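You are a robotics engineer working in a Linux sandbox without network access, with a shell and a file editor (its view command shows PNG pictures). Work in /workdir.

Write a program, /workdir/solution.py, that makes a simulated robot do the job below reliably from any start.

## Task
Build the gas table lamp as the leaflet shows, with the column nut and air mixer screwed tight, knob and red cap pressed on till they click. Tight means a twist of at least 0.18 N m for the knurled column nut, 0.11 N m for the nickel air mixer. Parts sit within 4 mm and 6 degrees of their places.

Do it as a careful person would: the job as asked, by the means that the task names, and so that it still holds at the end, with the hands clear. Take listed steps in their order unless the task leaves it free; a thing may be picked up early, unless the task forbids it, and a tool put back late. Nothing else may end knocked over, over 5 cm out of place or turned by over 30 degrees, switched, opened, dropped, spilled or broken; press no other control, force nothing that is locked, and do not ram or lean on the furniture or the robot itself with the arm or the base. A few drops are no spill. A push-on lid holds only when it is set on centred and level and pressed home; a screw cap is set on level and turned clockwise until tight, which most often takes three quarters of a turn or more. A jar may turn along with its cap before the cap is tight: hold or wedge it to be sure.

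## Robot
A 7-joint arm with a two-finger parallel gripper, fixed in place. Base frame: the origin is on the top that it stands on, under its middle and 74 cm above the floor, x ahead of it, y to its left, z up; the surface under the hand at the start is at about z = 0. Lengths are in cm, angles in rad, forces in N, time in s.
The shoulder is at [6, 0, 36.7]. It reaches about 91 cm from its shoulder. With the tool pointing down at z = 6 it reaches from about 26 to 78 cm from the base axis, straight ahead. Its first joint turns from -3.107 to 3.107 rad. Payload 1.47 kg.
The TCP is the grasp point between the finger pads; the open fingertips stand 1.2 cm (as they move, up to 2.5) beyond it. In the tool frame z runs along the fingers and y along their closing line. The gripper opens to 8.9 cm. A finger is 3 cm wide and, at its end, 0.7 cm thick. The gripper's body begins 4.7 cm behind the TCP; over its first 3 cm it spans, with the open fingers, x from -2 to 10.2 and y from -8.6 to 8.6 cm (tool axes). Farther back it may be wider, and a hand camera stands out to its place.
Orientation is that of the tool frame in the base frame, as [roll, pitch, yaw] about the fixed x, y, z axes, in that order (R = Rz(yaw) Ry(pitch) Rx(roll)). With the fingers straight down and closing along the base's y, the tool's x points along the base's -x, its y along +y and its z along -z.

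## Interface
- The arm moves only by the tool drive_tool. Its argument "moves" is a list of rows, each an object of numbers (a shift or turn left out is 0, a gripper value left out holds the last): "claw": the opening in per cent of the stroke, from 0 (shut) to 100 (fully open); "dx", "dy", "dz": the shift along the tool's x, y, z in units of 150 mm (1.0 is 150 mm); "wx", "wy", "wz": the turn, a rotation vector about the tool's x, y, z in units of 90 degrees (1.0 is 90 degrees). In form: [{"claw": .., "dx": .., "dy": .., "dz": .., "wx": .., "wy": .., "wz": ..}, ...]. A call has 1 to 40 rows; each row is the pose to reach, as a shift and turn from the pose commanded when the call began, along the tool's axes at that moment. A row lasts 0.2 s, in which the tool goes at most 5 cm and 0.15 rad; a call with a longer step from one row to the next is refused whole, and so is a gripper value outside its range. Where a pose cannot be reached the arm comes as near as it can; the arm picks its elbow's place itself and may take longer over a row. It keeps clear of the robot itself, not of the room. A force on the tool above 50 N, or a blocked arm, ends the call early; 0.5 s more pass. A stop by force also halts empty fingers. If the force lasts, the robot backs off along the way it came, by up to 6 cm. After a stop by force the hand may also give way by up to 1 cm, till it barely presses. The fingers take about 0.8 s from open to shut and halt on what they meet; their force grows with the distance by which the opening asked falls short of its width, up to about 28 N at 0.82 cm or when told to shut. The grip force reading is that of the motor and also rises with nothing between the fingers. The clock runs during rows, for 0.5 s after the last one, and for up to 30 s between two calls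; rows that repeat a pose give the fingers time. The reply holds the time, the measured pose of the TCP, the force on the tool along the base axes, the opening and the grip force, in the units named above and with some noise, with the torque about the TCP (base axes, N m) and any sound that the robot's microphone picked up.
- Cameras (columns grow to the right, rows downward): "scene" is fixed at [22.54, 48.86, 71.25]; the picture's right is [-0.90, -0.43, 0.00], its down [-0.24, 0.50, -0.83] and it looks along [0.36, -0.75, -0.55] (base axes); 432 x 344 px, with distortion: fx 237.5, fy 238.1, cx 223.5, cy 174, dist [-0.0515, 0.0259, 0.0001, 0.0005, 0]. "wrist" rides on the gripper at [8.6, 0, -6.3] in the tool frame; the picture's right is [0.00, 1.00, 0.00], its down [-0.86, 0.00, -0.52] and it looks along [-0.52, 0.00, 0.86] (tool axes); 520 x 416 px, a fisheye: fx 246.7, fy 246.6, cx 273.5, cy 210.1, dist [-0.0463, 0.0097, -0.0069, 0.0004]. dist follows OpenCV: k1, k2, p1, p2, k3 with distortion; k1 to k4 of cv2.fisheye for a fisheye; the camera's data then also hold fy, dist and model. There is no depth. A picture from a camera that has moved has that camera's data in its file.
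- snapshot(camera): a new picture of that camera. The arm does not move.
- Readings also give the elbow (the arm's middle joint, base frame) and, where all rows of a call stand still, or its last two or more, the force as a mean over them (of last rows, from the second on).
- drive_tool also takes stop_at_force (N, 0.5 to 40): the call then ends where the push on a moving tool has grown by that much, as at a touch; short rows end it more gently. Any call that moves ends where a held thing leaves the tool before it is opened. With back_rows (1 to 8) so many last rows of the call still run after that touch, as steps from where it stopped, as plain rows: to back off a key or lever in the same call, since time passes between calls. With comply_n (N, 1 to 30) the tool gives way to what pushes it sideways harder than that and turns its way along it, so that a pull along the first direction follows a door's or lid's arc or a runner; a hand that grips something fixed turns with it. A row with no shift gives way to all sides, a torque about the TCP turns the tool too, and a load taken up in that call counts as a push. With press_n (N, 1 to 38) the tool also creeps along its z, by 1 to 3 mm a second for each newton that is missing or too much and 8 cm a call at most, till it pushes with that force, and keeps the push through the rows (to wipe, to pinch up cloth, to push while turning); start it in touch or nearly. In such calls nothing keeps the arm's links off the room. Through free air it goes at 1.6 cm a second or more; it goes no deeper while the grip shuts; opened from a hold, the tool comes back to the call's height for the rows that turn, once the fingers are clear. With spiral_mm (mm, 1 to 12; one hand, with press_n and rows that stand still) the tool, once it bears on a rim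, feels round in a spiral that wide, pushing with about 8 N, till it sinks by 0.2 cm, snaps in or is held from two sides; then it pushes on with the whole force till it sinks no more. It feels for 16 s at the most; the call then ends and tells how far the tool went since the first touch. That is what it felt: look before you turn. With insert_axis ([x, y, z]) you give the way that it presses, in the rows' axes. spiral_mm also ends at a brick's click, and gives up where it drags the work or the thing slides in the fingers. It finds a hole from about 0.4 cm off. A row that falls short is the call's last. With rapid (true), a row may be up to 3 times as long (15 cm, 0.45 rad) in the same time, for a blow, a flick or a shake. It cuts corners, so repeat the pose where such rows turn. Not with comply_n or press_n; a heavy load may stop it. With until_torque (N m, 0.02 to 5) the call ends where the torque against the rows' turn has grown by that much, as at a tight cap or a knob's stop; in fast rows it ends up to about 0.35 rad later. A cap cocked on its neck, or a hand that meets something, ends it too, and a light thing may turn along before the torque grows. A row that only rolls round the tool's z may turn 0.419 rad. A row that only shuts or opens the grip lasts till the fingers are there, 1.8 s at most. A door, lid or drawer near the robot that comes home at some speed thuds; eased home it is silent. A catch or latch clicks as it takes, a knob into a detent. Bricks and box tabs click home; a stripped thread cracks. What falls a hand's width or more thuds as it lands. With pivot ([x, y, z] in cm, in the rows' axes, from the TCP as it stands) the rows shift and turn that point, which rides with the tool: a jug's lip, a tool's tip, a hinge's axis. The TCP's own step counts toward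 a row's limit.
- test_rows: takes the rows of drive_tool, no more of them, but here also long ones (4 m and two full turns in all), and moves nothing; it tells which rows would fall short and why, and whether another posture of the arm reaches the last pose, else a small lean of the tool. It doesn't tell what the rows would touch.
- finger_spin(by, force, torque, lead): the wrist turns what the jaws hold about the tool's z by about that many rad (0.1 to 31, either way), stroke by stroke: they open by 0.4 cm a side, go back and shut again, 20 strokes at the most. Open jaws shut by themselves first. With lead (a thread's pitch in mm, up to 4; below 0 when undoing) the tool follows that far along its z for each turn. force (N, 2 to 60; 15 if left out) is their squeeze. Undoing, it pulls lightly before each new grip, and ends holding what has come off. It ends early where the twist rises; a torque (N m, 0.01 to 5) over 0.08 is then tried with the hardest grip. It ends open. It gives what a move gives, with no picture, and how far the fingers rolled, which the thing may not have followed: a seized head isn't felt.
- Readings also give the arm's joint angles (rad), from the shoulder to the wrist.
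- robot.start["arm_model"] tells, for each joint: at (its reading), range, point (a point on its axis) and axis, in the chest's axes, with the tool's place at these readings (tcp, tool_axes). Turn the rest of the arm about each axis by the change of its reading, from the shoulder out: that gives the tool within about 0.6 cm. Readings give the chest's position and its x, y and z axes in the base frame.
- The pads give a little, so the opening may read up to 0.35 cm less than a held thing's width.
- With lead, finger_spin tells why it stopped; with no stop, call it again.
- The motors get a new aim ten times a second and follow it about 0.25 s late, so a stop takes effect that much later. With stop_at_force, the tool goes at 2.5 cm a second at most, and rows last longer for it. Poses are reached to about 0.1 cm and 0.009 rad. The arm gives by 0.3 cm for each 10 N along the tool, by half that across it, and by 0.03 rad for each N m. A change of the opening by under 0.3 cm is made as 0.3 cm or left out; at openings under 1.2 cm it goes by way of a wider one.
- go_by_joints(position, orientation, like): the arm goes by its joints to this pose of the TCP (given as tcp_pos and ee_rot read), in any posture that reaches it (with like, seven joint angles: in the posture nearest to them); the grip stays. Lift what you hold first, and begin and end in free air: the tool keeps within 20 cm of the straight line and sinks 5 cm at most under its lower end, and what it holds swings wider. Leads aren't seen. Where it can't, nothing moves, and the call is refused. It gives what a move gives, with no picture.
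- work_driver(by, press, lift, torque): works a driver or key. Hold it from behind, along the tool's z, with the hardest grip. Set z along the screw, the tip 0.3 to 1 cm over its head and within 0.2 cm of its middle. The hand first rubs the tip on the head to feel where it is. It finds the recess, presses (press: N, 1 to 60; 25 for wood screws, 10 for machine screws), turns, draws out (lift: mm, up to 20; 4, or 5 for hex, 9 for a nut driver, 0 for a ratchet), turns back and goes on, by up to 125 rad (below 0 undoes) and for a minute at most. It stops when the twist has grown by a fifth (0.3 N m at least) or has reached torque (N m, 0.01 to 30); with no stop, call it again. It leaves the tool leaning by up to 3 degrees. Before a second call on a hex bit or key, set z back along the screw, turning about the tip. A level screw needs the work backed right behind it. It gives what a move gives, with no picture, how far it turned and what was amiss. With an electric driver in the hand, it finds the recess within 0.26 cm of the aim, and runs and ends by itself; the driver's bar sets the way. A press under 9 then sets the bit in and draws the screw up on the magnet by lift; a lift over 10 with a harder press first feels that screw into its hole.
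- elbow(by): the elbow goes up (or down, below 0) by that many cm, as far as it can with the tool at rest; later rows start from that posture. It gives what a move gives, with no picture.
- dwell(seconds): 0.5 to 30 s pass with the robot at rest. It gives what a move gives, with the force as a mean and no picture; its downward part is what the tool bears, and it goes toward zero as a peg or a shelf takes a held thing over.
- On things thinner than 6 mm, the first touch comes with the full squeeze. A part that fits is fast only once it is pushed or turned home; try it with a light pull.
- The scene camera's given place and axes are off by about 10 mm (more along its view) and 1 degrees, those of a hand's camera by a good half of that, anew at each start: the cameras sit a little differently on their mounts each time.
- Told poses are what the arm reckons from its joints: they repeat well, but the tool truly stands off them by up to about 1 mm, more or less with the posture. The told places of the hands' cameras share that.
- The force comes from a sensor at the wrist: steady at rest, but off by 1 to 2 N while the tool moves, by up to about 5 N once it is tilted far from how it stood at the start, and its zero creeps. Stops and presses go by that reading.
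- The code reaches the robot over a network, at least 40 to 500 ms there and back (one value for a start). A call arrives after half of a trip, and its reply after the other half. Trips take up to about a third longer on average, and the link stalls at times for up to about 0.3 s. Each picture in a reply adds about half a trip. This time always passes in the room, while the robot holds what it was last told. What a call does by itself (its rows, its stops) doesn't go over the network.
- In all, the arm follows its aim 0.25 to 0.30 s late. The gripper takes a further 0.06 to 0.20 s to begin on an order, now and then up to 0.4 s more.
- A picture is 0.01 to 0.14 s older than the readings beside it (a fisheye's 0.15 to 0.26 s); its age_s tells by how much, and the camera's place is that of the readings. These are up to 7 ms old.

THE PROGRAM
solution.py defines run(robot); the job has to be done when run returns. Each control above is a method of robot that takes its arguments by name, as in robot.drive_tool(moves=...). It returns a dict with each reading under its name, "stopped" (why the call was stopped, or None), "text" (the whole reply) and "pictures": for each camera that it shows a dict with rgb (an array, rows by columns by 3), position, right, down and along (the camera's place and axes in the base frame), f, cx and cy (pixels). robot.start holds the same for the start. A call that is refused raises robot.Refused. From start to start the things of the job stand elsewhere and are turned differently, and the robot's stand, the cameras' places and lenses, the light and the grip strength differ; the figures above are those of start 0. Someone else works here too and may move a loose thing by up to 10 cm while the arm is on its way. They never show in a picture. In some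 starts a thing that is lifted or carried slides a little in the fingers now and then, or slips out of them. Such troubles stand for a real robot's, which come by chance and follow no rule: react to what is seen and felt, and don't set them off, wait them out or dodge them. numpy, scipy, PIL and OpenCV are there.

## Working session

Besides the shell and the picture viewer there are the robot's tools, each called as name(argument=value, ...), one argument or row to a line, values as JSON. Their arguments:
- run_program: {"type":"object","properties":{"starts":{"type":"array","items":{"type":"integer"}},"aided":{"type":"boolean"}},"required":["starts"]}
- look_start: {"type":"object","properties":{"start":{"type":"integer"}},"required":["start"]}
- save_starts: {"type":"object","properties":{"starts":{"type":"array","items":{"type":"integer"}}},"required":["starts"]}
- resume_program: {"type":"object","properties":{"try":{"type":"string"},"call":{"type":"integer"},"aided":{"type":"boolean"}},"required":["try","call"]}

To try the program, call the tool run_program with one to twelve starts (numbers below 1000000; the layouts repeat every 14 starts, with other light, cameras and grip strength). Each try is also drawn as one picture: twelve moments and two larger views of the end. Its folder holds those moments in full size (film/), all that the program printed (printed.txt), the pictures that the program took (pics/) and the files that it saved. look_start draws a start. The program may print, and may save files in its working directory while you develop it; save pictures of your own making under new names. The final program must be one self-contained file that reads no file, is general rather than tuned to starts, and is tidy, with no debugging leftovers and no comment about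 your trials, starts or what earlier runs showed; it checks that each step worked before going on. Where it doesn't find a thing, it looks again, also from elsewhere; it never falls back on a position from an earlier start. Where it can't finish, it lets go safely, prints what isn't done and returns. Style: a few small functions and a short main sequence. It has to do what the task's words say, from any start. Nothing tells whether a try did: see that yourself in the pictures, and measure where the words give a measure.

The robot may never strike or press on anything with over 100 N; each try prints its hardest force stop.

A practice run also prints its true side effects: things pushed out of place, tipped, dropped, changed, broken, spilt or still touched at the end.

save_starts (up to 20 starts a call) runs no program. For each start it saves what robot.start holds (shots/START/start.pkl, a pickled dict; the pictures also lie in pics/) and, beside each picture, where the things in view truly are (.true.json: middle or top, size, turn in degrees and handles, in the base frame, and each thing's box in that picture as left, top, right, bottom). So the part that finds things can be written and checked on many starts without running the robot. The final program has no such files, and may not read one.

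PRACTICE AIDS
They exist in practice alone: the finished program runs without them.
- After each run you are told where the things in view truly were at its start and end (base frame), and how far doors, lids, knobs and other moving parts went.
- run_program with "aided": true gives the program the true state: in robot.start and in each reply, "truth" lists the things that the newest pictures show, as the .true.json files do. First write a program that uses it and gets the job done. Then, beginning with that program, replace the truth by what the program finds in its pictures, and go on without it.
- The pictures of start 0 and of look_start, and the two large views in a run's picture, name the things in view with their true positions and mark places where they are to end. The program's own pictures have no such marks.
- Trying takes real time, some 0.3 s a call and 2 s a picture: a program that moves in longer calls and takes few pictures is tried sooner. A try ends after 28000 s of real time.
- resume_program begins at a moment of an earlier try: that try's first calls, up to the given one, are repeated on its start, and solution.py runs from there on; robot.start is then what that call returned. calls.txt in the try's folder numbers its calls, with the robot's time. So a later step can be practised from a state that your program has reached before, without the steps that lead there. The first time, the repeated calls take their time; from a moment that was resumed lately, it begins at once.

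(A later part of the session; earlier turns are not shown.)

run_program(
  starts=[65,68,61,79,74],
  aided=true,
)

```text
start 65: the program ran to its end; ended at 1147 s after 522 calls; force stops 0; side effects: none; picture: runs/037_start65/film.png
truly, at the start (base frame, cm): table lamp foot middle [25.8, -40.0, 5.1], turned -93.0 degrees; brass foot cover middle [16.8, -22.8, 1.6], turned -90.0 degrees; bronze spindle middle [16.3, -54.0, 1.9], turned -90.0 degrees; blue china ball middle [30.4, -61.2, 2.4], turned -90.0 degrees; copper collar middle [16.3, -60.6, 1.4], turned -90.0 degrees; air shutter ring middle [23.3, -60.6, 1.7], turned -90.0 degrees; blued mixing tube middle [37.3, -73.8, 3.3], turned -90.0 degrees; pierced gallery middle [26.8, -22.8, 1.8], turned -90.0 degrees; bronze burner head middle [23.3, -67.2, 1.9], turned -90.0 degrees; white lamp mantle middle [30.3, -73.8, 3.4], turned -90.0 degrees; shade carrier middle [19.2, -8.5, 1.5], turned -90.0 degrees; glass chimney middle [38.0, -62.6, 5.9], turned -90.0 degrees; green glass shade middle [34.4, -8.5, 4.3], turned -90.0 degrees; nickel shade crown middle [36.8, -22.8, 1.5], turned -90.0 degrees; copper smoke cowl middle [33.8, -54.0, 2.5], turned -90.0 degrees; knurled column nut middle [16.3, -67.2, 2.2], turned -90.0 degrees
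truly, at the end (base frame, cm): table lamp foot middle [25.7, -39.9, 5.1], turned -93.0 degrees; brass foot cover middle [25.8, -38.5, 2.3], turned -88.0 degrees; white lamp mantle middle [25.8, -38.5, 19.1], turned -71.0 degrees; shade carrier middle [25.8, -38.5, 15.6], turned -130.0 degrees; glass chimney middle [25.8, -38.5, 20.1], turned -90.0 degrees; green glass shade middle [25.8, -38.4, 18.7], turned -136.0 degrees; nickel shade crown middle [25.8, -38.4, 21.8], turned -116.0 degrees; copper smoke cowl middle [25.9, -38.5, 25.9], turned -91.0 degrees; black gas knob middle [25.5, -44.7, 3.2], turned -75.0 degrees; gas table lamp leaflet middle [52.6, -40.5, 13.3], turned -89.0 degrees

start 68: the program ran to its end; ended at 1149 s after 518 calls; force stops 0; side effects: none; picture: runs/037_start68/film.png
truly, at the start (base frame, cm): table lamp foot middle [32.4, -39.2, 5.1], turned -93.0 degrees; brass foot cover middle [20.7, -23.8, 1.6], turned -91.0 degrees; bronze spindle middle [21.3, -54.0, 1.9], turned -90.0 degrees; blue china ball middle [35.4, -61.2, 2.4], turned -90.0 degrees; copper collar middle [21.3, -60.6, 1.4], turned -90.0 degrees; air shutter ring middle [28.3, -60.6, 1.7], turned -90.0 degrees; blued mixing tube middle [42.3, -73.8, 3.3], turned -90.0 degrees; pierced gallery middle [30.7, -23.9, 1.8], turned -91.0 degrees; bronze burner head middle [28.3, -67.2, 1.9], turned -90.0 degrees; white lamp mantle middle [35.3, -73.8, 3.4], turned -90.0 degrees; shade carrier middle [23.3, -9.5, 1.5], turned -91.0 degrees; glass chimney middle [43.0, -62.6, 5.9], turned -90.0 degrees; green glass shade middle [38.5, -9.7, 4.3], turned -91.0 degrees; nickel shade crown middle [40.7, -24.1, 1.5], turned -91.0 degrees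; copper smoke cowl middle [38.8, -54.0, 2.5], turned -90.0 degrees; knurled column nut middle [21.3, -67.2, 2.2], turned -90.0 degrees
truly, at the end (base frame, cm): table lamp foot middle [32.4, -39.1, 5.1], turned -93.0 degrees; brass foot cover middle [32.5, -37.7, 2.3], turned -89.0 degrees; blue china ball middle [32.5, -37.7, 6.5], turned 26.0 degrees; shade carrier middle [32.6, -37.7, 15.6], turned -127.0 degrees; glass chimney middle [32.6, -37.7, 20.1], turned -85.0 degrees; green glass shade middle [32.6, -37.6, 18.7], turned -129.0 degrees; nickel shade crown middle [32.6, -37.6, 21.8], turned -101.0 degrees; copper smoke cowl middle [32.7, -37.7, 25.9], turned -86.0 degrees; black gas knob middle [32.2, -43.9, 3.2], turned -61.0 degrees; gas table lamp leaflet middle [57.1, -40.3, 13.3], turned -90.0 degrees
collar: it slipped out of the fingers
column nut: it slipped out of the fingers

start 61: the program ran to its end; ended at 1240 s after 507 calls; force stops 0; side effects: none; picture: runs/037_start61/film.png
truly, at the start (base frame, cm): table lamp foot middle [31.1, -38.9, 5.1], turned -85.0 degrees; brass foot cover middle [21.3, -22.3, 1.6], turned -88.0 degrees; bronze spindle middle [21.3, -54.0, 1.9], turned -90.0 degrees; blue china ball middle [35.4, -61.2, 2.4], turned -90.0 degrees; copper collar middle [21.3, -60.6, 1.4], turned -90.0 degrees; air shutter ring middle [28.3, -60.6, 1.7], turned -90.0 degrees; blued mixing tube middle [42.3, -73.8, 3.3], turned -90.0 degrees; pierced gallery middle [31.3, -21.9, 1.8], turned -88.0 degrees; bronze burner head middle [28.3, -67.2, 1.9], turned -90.0 degrees; white lamp mantle middle [35.3, -73.8, 3.4], turned -90.0 degrees; shade carrier middle [23.2, -7.9, 1.5], turned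 -88.0 degrees; glass chimney middle [43.0, -62.6, 5.9], turned -90.0 degrees; green glass shade middle [38.4, -7.4, 4.3], turned -88.0 degrees; nickel shade crown middle [41.3, -21.6, 1.5], turned -88.0 degrees; copper smoke cowl middle [38.8, -54.0, 2.5], turned -90.0 degrees; knurled column nut middle [21.3, -67.2, 2.2], turned -90.0 degrees
truly, at the end (base frame, cm): table lamp foot middle [31.1, -38.9, 5.1], turned -85.0 degrees; brass foot cover middle [31.0, -37.4, 2.3], turned -91.0 degrees; white lamp mantle middle [31.0, -37.6, 19.1], turned -148.0 degrees; shade carrier middle [31.1, -37.5, 15.6], turned -120.0 degrees; glass chimney middle [31.1, -37.4, 20.1], turned -87.0 degrees; green glass shade middle [31.1, -37.4, 18.7], turned -131.0 degrees; nickel shade crown middle [31.1, -37.4, 21.8], turned -53.0 degrees; copper smoke cowl middle [31.2, -37.4, 25.9], turned -88.0 degrees; black gas knob middle [31.6, -43.6, 3.2], turned -72.0 degrees; gas table lamp leaflet middle [58.3, -38.6, 13.3], turned -90.0 degrees

start 79: the program ran to its end; ended at 1107 s after 498 calls; force stops 0; side effects: none; picture: runs/037_start79/film.png
truly, at the start (base frame, cm): table lamp foot middle [25.8, -40.0, 5.1], turned -93.0 degrees; brass foot cover middle [16.8, -22.8, 1.6], turned -90.0 degrees; bronze spindle middle [16.3, -54.0, 1.9], turned -90.0 degrees; blue china ball middle [30.4, -61.2, 2.4], turned -90.0 degrees; copper collar middle [16.3, -60.6, 1.4], turned -90.0 degrees; air shutter ring middle [23.3, -60.6, 1.7], turned -90.0 degrees; blued mixing tube middle [37.3, -73.8, 3.3], turned -90.0 degrees; pierced gallery middle [26.8, -22.8, 1.8], turned -90.0 degrees; bronze burner head middle [23.3, -67.2, 1.9],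 turned -90.0 degrees; white lamp mantle middle [30.3, -73.8, 3.4], turned -90.0 degrees; shade carrier middle [19.2, -8.5, 1.5], turned -90.0 degrees; glass chimney middle [38.0, -62.6, 5.9], turned -90.0 degrees; green glass shade middle [34.4, -8.5, 4.3], turned -90.0 degrees; nickel shade crown middle [36.8, -22.8, 1.5], turned -90.0 degrees; copper smoke cowl middle [33.8, -54.0, 2.5], turned -90.0 degrees; knurled column nut middle [16.3, -67.2, 2.2], turned -90.0 degrees
truly, at the end (base frame, cm): table lamp foot middle [25.8, -39.9, 5.1], turned -93.0 degrees; brass foot cover middle [25.8, -38.5, 2.3], turned -89.0 degrees; blue china ball middle [25.8, -38.6, 6.5], turned 25.0 degrees; white lamp mantle middle [25.9, -38.7, 19.1], turned -71.0 degrees; shade carrier middle [25.9, -38.5, 15.6], turned -130.0 degrees; glass chimney middle [25.9, -38.6, 20.1], turned -90.0 degrees; green glass shade middle [26.0, -38.5, 18.7], turned -136.0 degrees; nickel shade crown middle [26.0, -38.5, 21.8], turned -106.0 degrees; copper smoke cowl middle [26.0, -38.6, 25.9], turned -90.0 degrees; black gas knob middle [25.5, -44.7, 3.2], turned -74.0 degrees; gas table lamp leaflet middle [52.6, -40.5, 13.3], turned -89.0 degrees

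start 74: the program ran to its end; ended at 1309 s after 514 calls; force stops 1, the hardest at 50 N; side effects: none; picture: runs/037_start74/film.png
truly, at the start (base frame, cm): table lamp foot middle [33.7, -33.4, 5.1], turned -85.0 degrees; brass foot cover middle [20.4, -18.6, 1.6], turned -90.0 degrees; bronze spindle middle [20.1, -47.9, 1.9], turned -88.0 degrees; blue china ball middle [34.4, -54.8, 2.4], turned -88.0 degrees; copper collar middle [20.3, -54.5, 1.4], turned -88.0 degrees; air shutter ring middle [27.3, -54.4, 1.7], turned -88.0 degrees; blued mixing tube middle [41.6, -67.2, 3.3], turned -88.0 degrees; pierced gallery middle [30.4, -18.5, 1.8], turned -90.0 degrees; bronze burner head middle [27.4, -60.9, 1.9], turned -88.0 degrees; white lamp mantle middle [34.6, -67.4, 3.4], turned -88.0 degrees; shade carrier middle [22.7, -4.3, 1.5], turned -90.0 degrees; glass chimney middle [42.0, -56.0, 5.9], turned -88.0 degrees; green glass shade middle [37.9, -4.2, 4.3], turned -90.0 degrees; nickel shade crown middle [40.4, -18.5, 1.5], turned -90.0 degrees; copper smoke cowl middle [37.6, -47.5, 2.5], turned -88.0 degrees; knurled column nut middle [20.4, -61.1, 2.2], turned -88.0 degrees
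truly, at the end (base frame, cm): table lamp foot middle [33.7, -33.4, 5.1], turned -85.0 degrees; brass foot cover middle [33.6, -32.0, 2.3], turned -85.0 degrees; blue china ball middle [33.6, -32.1, 6.5], turned 35.0 degrees; white lamp mantle middle [33.7, -32.0, 19.1], turned -101.0 degrees; shade carrier middle [33.6, -32.1, 15.6], turned -84.0 degrees; glass chimney middle [33.7, -32.0, 20.1], turned -81.0 degrees; green glass shade middle [33.7, -32.1, 18.7], turned -132.0 degrees; nickel shade crown middle [33.7, -32.1, 21.8], turned -71.0 degrees; copper smoke cowl middle [33.7, -32.1, 25.9], turned -81.0 degrees; black gas knob middle [34.1, -38.2, 3.2], turned -114.0 degrees; gas table lamp leaflet middle [57.7, -34.0, 13.3], turned -91.0 degrees
```

```bash
cd /workdir; python3 sm.py 037 | tr -d "'"; grep -h unwound runs/037*/log.txt | cut -c1-130
```

```text
== 037_start61 * 24 [ 9.89 -0.28 -7.14 -0.42 -0.43 1.53] 15 [(0.87, gallery), (0.93, shutter ring), (0.95, shade)]
   
   spin [(nut, 19, 12.15, ), (nut, 18, 11.93, S), (mix, 19, 13.95, ), (mix, 6, 14.08, S)] press [17.7, 17.1]
== 037_start65 * 26 [ 7.73 0.31 -5.47 -0.44 -0.42 1.52] 19 [(0.75, mixing tube), (0.86, mantle), (0.88, shade)]
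   shade seat [0.37, 0.75, 0.0, 15.3, 22.2, 0.0]; 476 shade lamp [ 25.8 -38.42 0. ] [ 25.75 -38.49 0. ] 0.40
   spin [(nut, 19, 11.95, ), (nut, 18, 11.91, S), (mix, 19, 13.89, ), (mix, 6, 13.97, S)] press [15.9, 20.1]
== 037_start68 * 26 [ 8.54 0.03 -7.11 -0.43 -0.42 1.52] 19 [(0.94, red cap), (0.96, mantle), (0.98, mixing tube)]
   knob rest [0.16, -0.21, -0.05]; 189 collar TROUBLE it slipped out of the fingers; collar rest [0.03, -0.01, 0.23]; 225 nut TROUBLE it slipped out of the fingers; 465 shade slide [0.53, 0.45]; 80 knob:put OFF [-0.25, 0.06, -0.07, 1.0]; 189 collar:gripped OFF [-0.09, 0.01, 2.62, 0.0]; 208 collar:lower OFF [-0.07, -0.0, 0.27, 0.0]; 225 column nut:gripped OFF [0.22, 0.26, 4.01, 0.0]; 464 shade:put OFF [-0.01, -0.02, 0.63, 0.0]
   spin [(nut, 19, 12.1, ), (nut, 19, 11.78, S), (mix, 19, 13.91, ), (mix, 6, 13.95, S)] press [16.5, 16.9]
== 037_start74 * 24 [ 8.4 0.78 -6.02 -0.42 -0.43 1.52] 19 [(0.82, mixing tube), (0.94, gallery), (0.95, shade)]
   cap:put room [0.0, 0.0, -0.29]; 321 gallery doubt 0.07; 340 gallery search [(gallery,  ([ 30.39, -18.52, 0.9 ]),  ([ 24.21, -15.31, 0.9 ]))] [(gallery, 1.1)]
   spin [(nut, 19, 12.07, ), (nut, 18, 11.71, S), (mix, 19, 13.94, ), (mix, 6, 13.9, S)] press [15.9, 24.7]
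== 037_start79 * 24 [ 8.97 0.66 -5.47 -0.43 -0.43 1.54] 19 [(0.78, mixing tube), (0.84, shade), (0.89, gallery)]
   
   spin [(nut, 18, 12.06, ), (nut, 19, 11.75, ), (nut, 0, 12.0, S), (mix, 19, 13.88, ), (mix, 6, 13.92, S)] press [18.3, 24.5]
* 161 spindle:put unwound [0.222, -0.178, -1.255, 2.66, -0.318, 0.56, 0.227] [-0.984, -0.23, -0.007, 2.615, 0.0, 0.757, -0.007]
* 239 column nut:screw unwound [0.187, 0.539, -1.194, 2.262, 0.728, 0.808, 2.967] [-0.894, 0.079, -0.091, 2.26, 0.017, 0.806, -2.8
* 271 air mixer:screw unwound [0.269, 0.562, -1.3, 2.255, 0.747, 0.871, 2.965] [-0.915, 0.042, -0.07, 2.248, 0.014, 0.848, -2.791]
* 14  unwound [-2.108, 0.297, 1.101, 2.164, -0.517, 1.096, 2.628] [-1.054, 0.047, 0.0, 2.11, -0.218, 1.164, 2.381]
* 253 column nut:screw unwound [0.148, 0.539, -1.253, 2.325, 0.759, 0.796, 2.951] [-0.918, 0.035, -0.182, 2.327, 0.021, 0.785, -2.
* 284 air mixer:screw unwound [0.22, 0.529, -1.344, 2.325, 0.747, 0.831, 2.946] [-0.805, -0.002, -0.297, 2.314, 0.016, 0.82, -2.80
* 407 shade carrier:pick unwound [-1.223, -0.852, 0.623, 2.766, 0.361, 1.487, -0.38] [-0.515, -0.677, -0.019, 2.597, 0.002, 1.571,
* 20  unwound [-1.997, 0.312, 1.052, 2.155, -0.079, 0.991, -2.173] [-1.007, 0.08, 0.007, 2.068, 0.211, 1.173, -2.377]
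* 255 column nut:screw unwound [0.195, 0.611, -1.206, 2.211, 0.801, 0.869, 2.925] [-0.833, 0.108, -0.134, 2.224, 0.037, 0.812, -2.
* 287 air mixer:screw unwound [0.262, 0.606, -1.283, 2.208, 0.759, 0.908, 2.965] [-1.012, 0.077, 0.058, 2.201, -0.01, 0.869, -2.76
* 224 column nut:screw unwound [0.44, 0.504, -1.302, 2.36, 0.726, 0.792, 2.974] [-0.485, -0.003, -0.379, 2.353, 0.01, 0.805, -2.78
* 259 air mixer:screw unwound [0.475, 0.398, -1.346, 2.365, 0.581, 0.78, 3.074] [-0.497, -0.042, -0.365, 2.339, -0.009, 0.846, -2.
* 233 column nut:screw unwound [0.18, 0.569, -1.29, 2.314, 0.785, 0.827, 2.932] [-0.922, 0.031, -0.175, 2.318, 0.009, 0.798, -2.79
* 264 air mixer:screw unwound [0.243, 0.536, -1.372, 2.321, 0.749, 0.852, 2.948] [-0.681, -0.014, -0.417, 2.316, 0.012, 0.831, -2.
* 384 shade carrier:pick unwound [-1.169, -0.838, 0.621, 2.758, 0.372, 1.492, -0.328] [-0.435, -0.681, -0.045, 2.597, 0.012, 1.567
```

View /workdir/runs/037_start68/film.png

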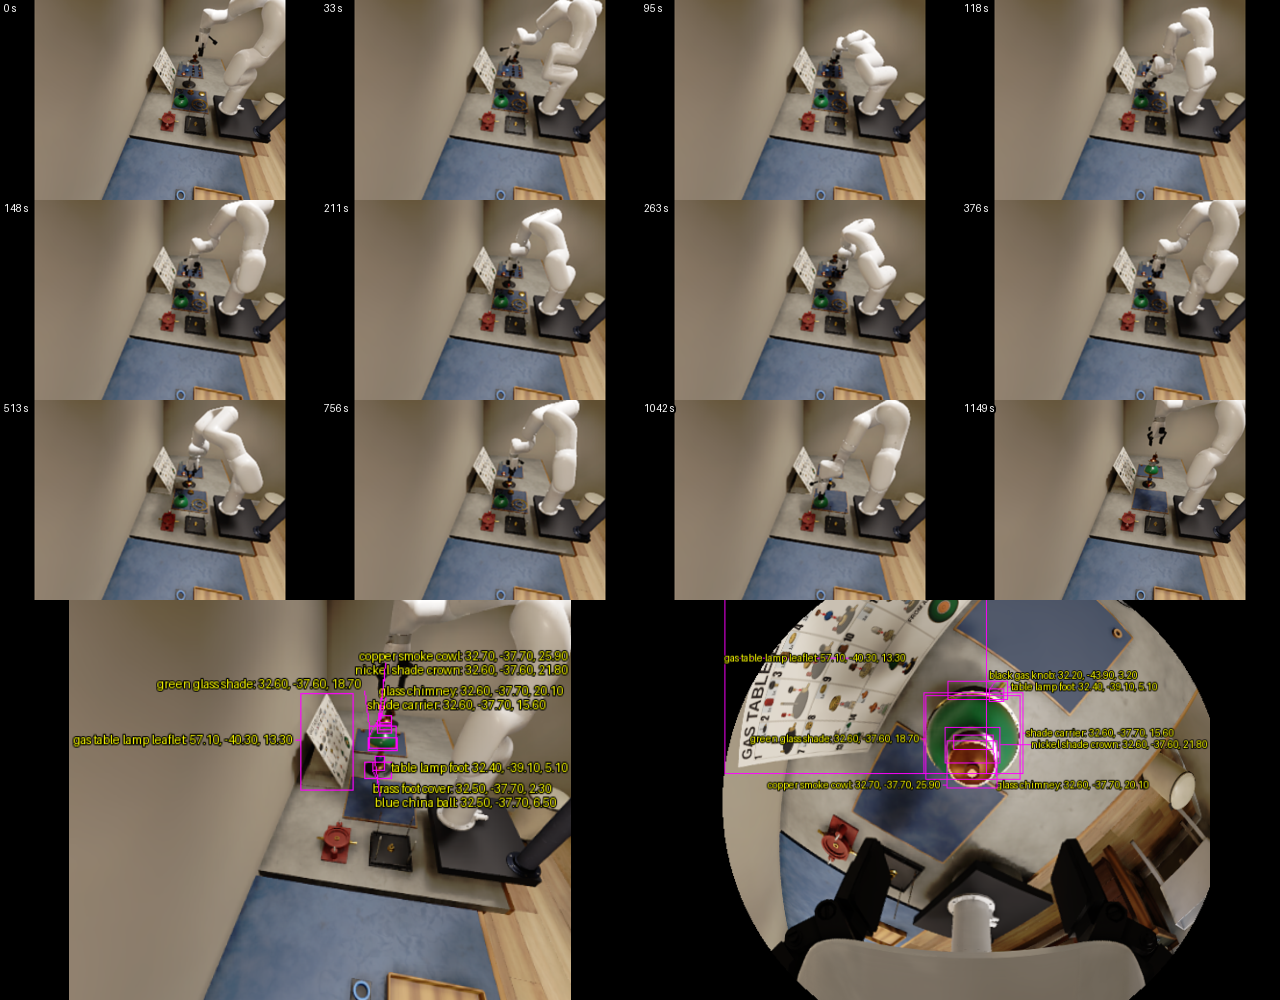

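```bash
cd /workdir && grep -H "red cap:put grip\|red cap:pick grip" runs/02[3-8]*/log.txt runs/037*/log.txt | sed 's/runs\///; s/\/log.txt:\*//; s/red cap://' | awk '{printf "%s %s %s %s r%s | ", $1,$3,$5,$6,$8} END {print ""}'; grep "red cap:\(put\|lower\)" runs/037_start74/log.txt | cut -c1-170 | head -30; grep "50 N\|above 50\|stopped" runs/037_start74/log.txt | grep -v "as much as was asked\|torque asked" | cut -c1-400
```

```text
023_start42 pick 10.00 12 r1.04 | 023_start42 pick 10.00 12 r1.04 | 023_start42 pick 80.00 0 r0.67 | 023_start42 put 0.00 0 r-0.26 | 023_start43 pick 10.00 16 r1.29 | 023_start43 put -10.00 16 r0.76 | 023_start44 pick 0.00 16 r1.07 | 023_start44 put -10.00 16 r0.76 | 023_start45 pick 0.00 16 r1.07 | 023_start45 put -10.00 16 r0.76 | 023_start46 pick 50.00 0 r1.21 | 023_start46 put 0.00 0 r-0.28 | 023_start47 pick 0.00 16 r1.05 | 023_start47 put -10.00 16 r0.75 | 023_start48 pick 10.00 12 r0.99 | 023_start48 put -20.00 12 r0.73 | 023_start49 pick 0.00 16 r1.07 | 023_start49 put -10.00 16 r0.76 | 023_start50 pick 0.00 16 r1.05 | 023_start50 put -10.00 16 r0.76 | 023_start51 pick 20.00 12 r1.46 | 023_start51 pick 20.00 12 r1.46 | 023_start51 pick -50.00 4 r0.82 | 023_start51 put 0.00 4 r0.06 | 025_start53 pick 0.00 16 r1.08 | 025_start53 put -10.00 16 r0.75 | 025_start61 pick 0.00 16 r1.05 | 025_start61 put -10.00 16 r0.75 | 027_start0 pick 10.00 12 r1.04 | 027_start0 put -20.00 12 r0.73 | 027_start0 put -20.00 12 r0.73 | 027_start0 pick 10.00 12 r1.04 | 027_start0 put -20.00 12 r0.73 | 027_start9 pick 10.00 12 r0.99 | 027_start9 put -10.00 12 r0.73 | 027_start9 put -10.00 12 r0.73 | 027_start9 pick 20.00 12 r1.22 | 027_start9 put -10.00 12 r0.73 | 028_start1 pick 0.00 16 r1.02 | 028_start1 pick 0.00 16 r1.01 | 028_start1 put -10.00 16 r0.76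 | 028_start4 pick 50.00 0 r1.21 | 028_start4 pick 50.00 0 r1.21 | 028_start4 put 0.00 0 r-0.28 | 028_start6 pick 10.00 12 r0.99 | 028_start6 pick 10.00 12 r1.00 | 028_start6 put -20.00 12 r0.73 | 028_start9 pick 10.00 12 r0.99 | 028_start9 pick 20.00 12 r1.22 | 028_start9 put -10.00 12 r0.73 | 037_start61 pick 0.00 16 r1.07 | 037_start61 put -10.00 16 r0.75 | 037_start65 pick 20.00 12 r1.44 | 037_start65 put 10.00 12 r0.73 | 037_start68 pick 0.00 16 r1.05 | 037_start68 put -10.00 16 r0.76 | 037_start74 pick 40.00 0 r1.49 | 037_start74 put 0.00 0 r-0.29 | 037_start79 pick 20.00 12 r1.48 | 037_start79 put 10.00 12 r0.73 | 
* 33 red cap:put grip 0.00 0 room -0.29
   34 red cap:put t=106.9 [27.56, -67.43, 16.0] [-3.141, 0.0, -0.562] F=[0.0, -0.1, 0.2] M=[0.01, 0.01, -0.01] J=[-1.26, 1.09, -0.0, 0.84, 0.0, 1.21, -0.7] g=1.33 27.8 
   35 red cap:put t=110.7 [27.67, -20.35, 15.95] [-3.139, -0.003, -0.78] F=[0.1, 0.1, 0.1] M=[-0.02, 0.02, -0.01] J=[-0.92, -0.24, 0.18, 2.85, 0.09, 0.52, -0.04] g=1.33 2
   37 red cap:put t=113.2 [33.11, -26.91, 15.93] [-3.14, -0.001, -0.782] F=[0.0, -0.1, 0.2] M=[0.0, 0.01, -0.02] J=[-0.95, 0.03, 0.17, 2.57, -0.01, 0.55, 0.0] g=1.33 27.6
   38 red cap:put t=115.0 [33.17, -26.82, 8.38] [-3.14, -0.003, -0.78] F=[0.1, 0.0, 0.0] M=[0.0, 0.02, -0.01] J=[-0.92, 0.28, 0.12, 2.57, -0.1, 0.3, 0.07] g=1.33 28.1 
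* 39 red cap:put whole [ 33.08 -26.87   0.  ] 0.40 [0.59, 0.32]
* 39 red cap:put mate [ 33.06 -26.85  -0.  ]
   40 red cap:lower t=117.9 [33.04, -26.9, 7.03] [-3.14, -0.003, -0.78] F=[0.1, 0.1, 0.1] M=[-0.01, 0.04, -0.01] J=[-0.91, 0.33, 0.1, 2.56, -0.12, 0.26, 0.08] g=1.65 27.5
   41 red cap:lower t=122.6 [33.08, -26.91, 5.05] [-3.14, -0.003, -0.78] F=[0.2, 0.2, 0.6] M=[0.0, 0.03, 0.0] J=[-0.89, 0.4, 0.07, 2.55, -0.13, 0.2, 0.1] g=1.68 27.7 stop
* 41 red cap:lower down [ 33.09 -26.91   2.1 ] [0.2 0.2 0.6]
   42 red cap:lower t=123.8 [33.08, -26.91, 5.05] [-3.14, -0.003, -0.78] F=[0.1, 0.0, 0.5] M=[0.02, 0.01, 0.0] J=[-0.89, 0.4, 0.07, 2.55, -0.13, 0.2, 0.1] g=1.68 28.1 
   43 red cap:lower t=125.5 [33.1, -26.92, 5.04] [-3.14, -0.003, -0.78] F=[-1.0, 1.3, 5.5] M=[0.04, 0.07, 0.0] J=[-0.89, 0.4, 0.07, 2.55, -0.13, 0.2, 0.1] g=1.68 27.7 
* 43 red cap:lower pressed 0.34 5.50 0 [ 0.02 -0.01] [-1.   1.3]
   44 red cap:lower t=127.2 [33.11, -26.91, 5.03] [-3.14, -0.005, -0.78] F=[-1.9, 2.7, 12.8] M=[0.09, 0.08, 0.0] J=[-0.89, 0.4, 0.07, 2.55, -0.13, 0.2, 0.1] g=1.68 27.7 
* 44 red cap:lower pressed 0.33 12.80 0 [0.03 0.  ] [-1.9  2.7]
   45 red cap:lower t=128.4 [33.12, -26.91, 5.05] [-3.14, -0.003, -0.78] F=[-0.1, 0.1, 0.7] M=[0.02, 0.02, 0.0] J=[-0.88, 0.4, 0.07, 2.54, -0.13, 0.2, 0.1] g=1.68 28.1 
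* 45 red cap:lower rest [ 0.07 -0.06  0.05]
   46 red cap:lower t=129.8 [33.11, -26.91, 5.04] [-3.14, -0.003, -0.78] F=[0.1, 0.0, 0.1] M=[0.0, 0.03, -0.01] J=[-0.88, 0.4, 0.07, 2.54, -0.13, 0.2, 0.1] g=2.67 0.1 
   106 knob:press t=239.5 [34.03, -38.07, 7.1] [-3.14, -0.007, -0.935] F=[-1.0, 1.8, 3.8] M=[0.12, 0.08, -0.02] J=[-0.92, 0.5, -0.02, 2.23, 0.02, 0.41, -0.02] g=0.0 21.7 heard: snap | stopped in row 3: the force on the tool passed its limit at 50 N (the readings are from after the stop); the commanded pose is now the measured one
```

```bash
cd /workdir && ./mk.sh final && mkdir -p old/038 && cp head.py kit.py see.py calib.py find.py arm.py plan.py job.py solution.py old/038/ && grep -c DEBUG solution.py; python3 -m pyflakes solution.py 2>/dev/null; awk 'length>130' solution.py | wc -l
```

```text
0
2
```

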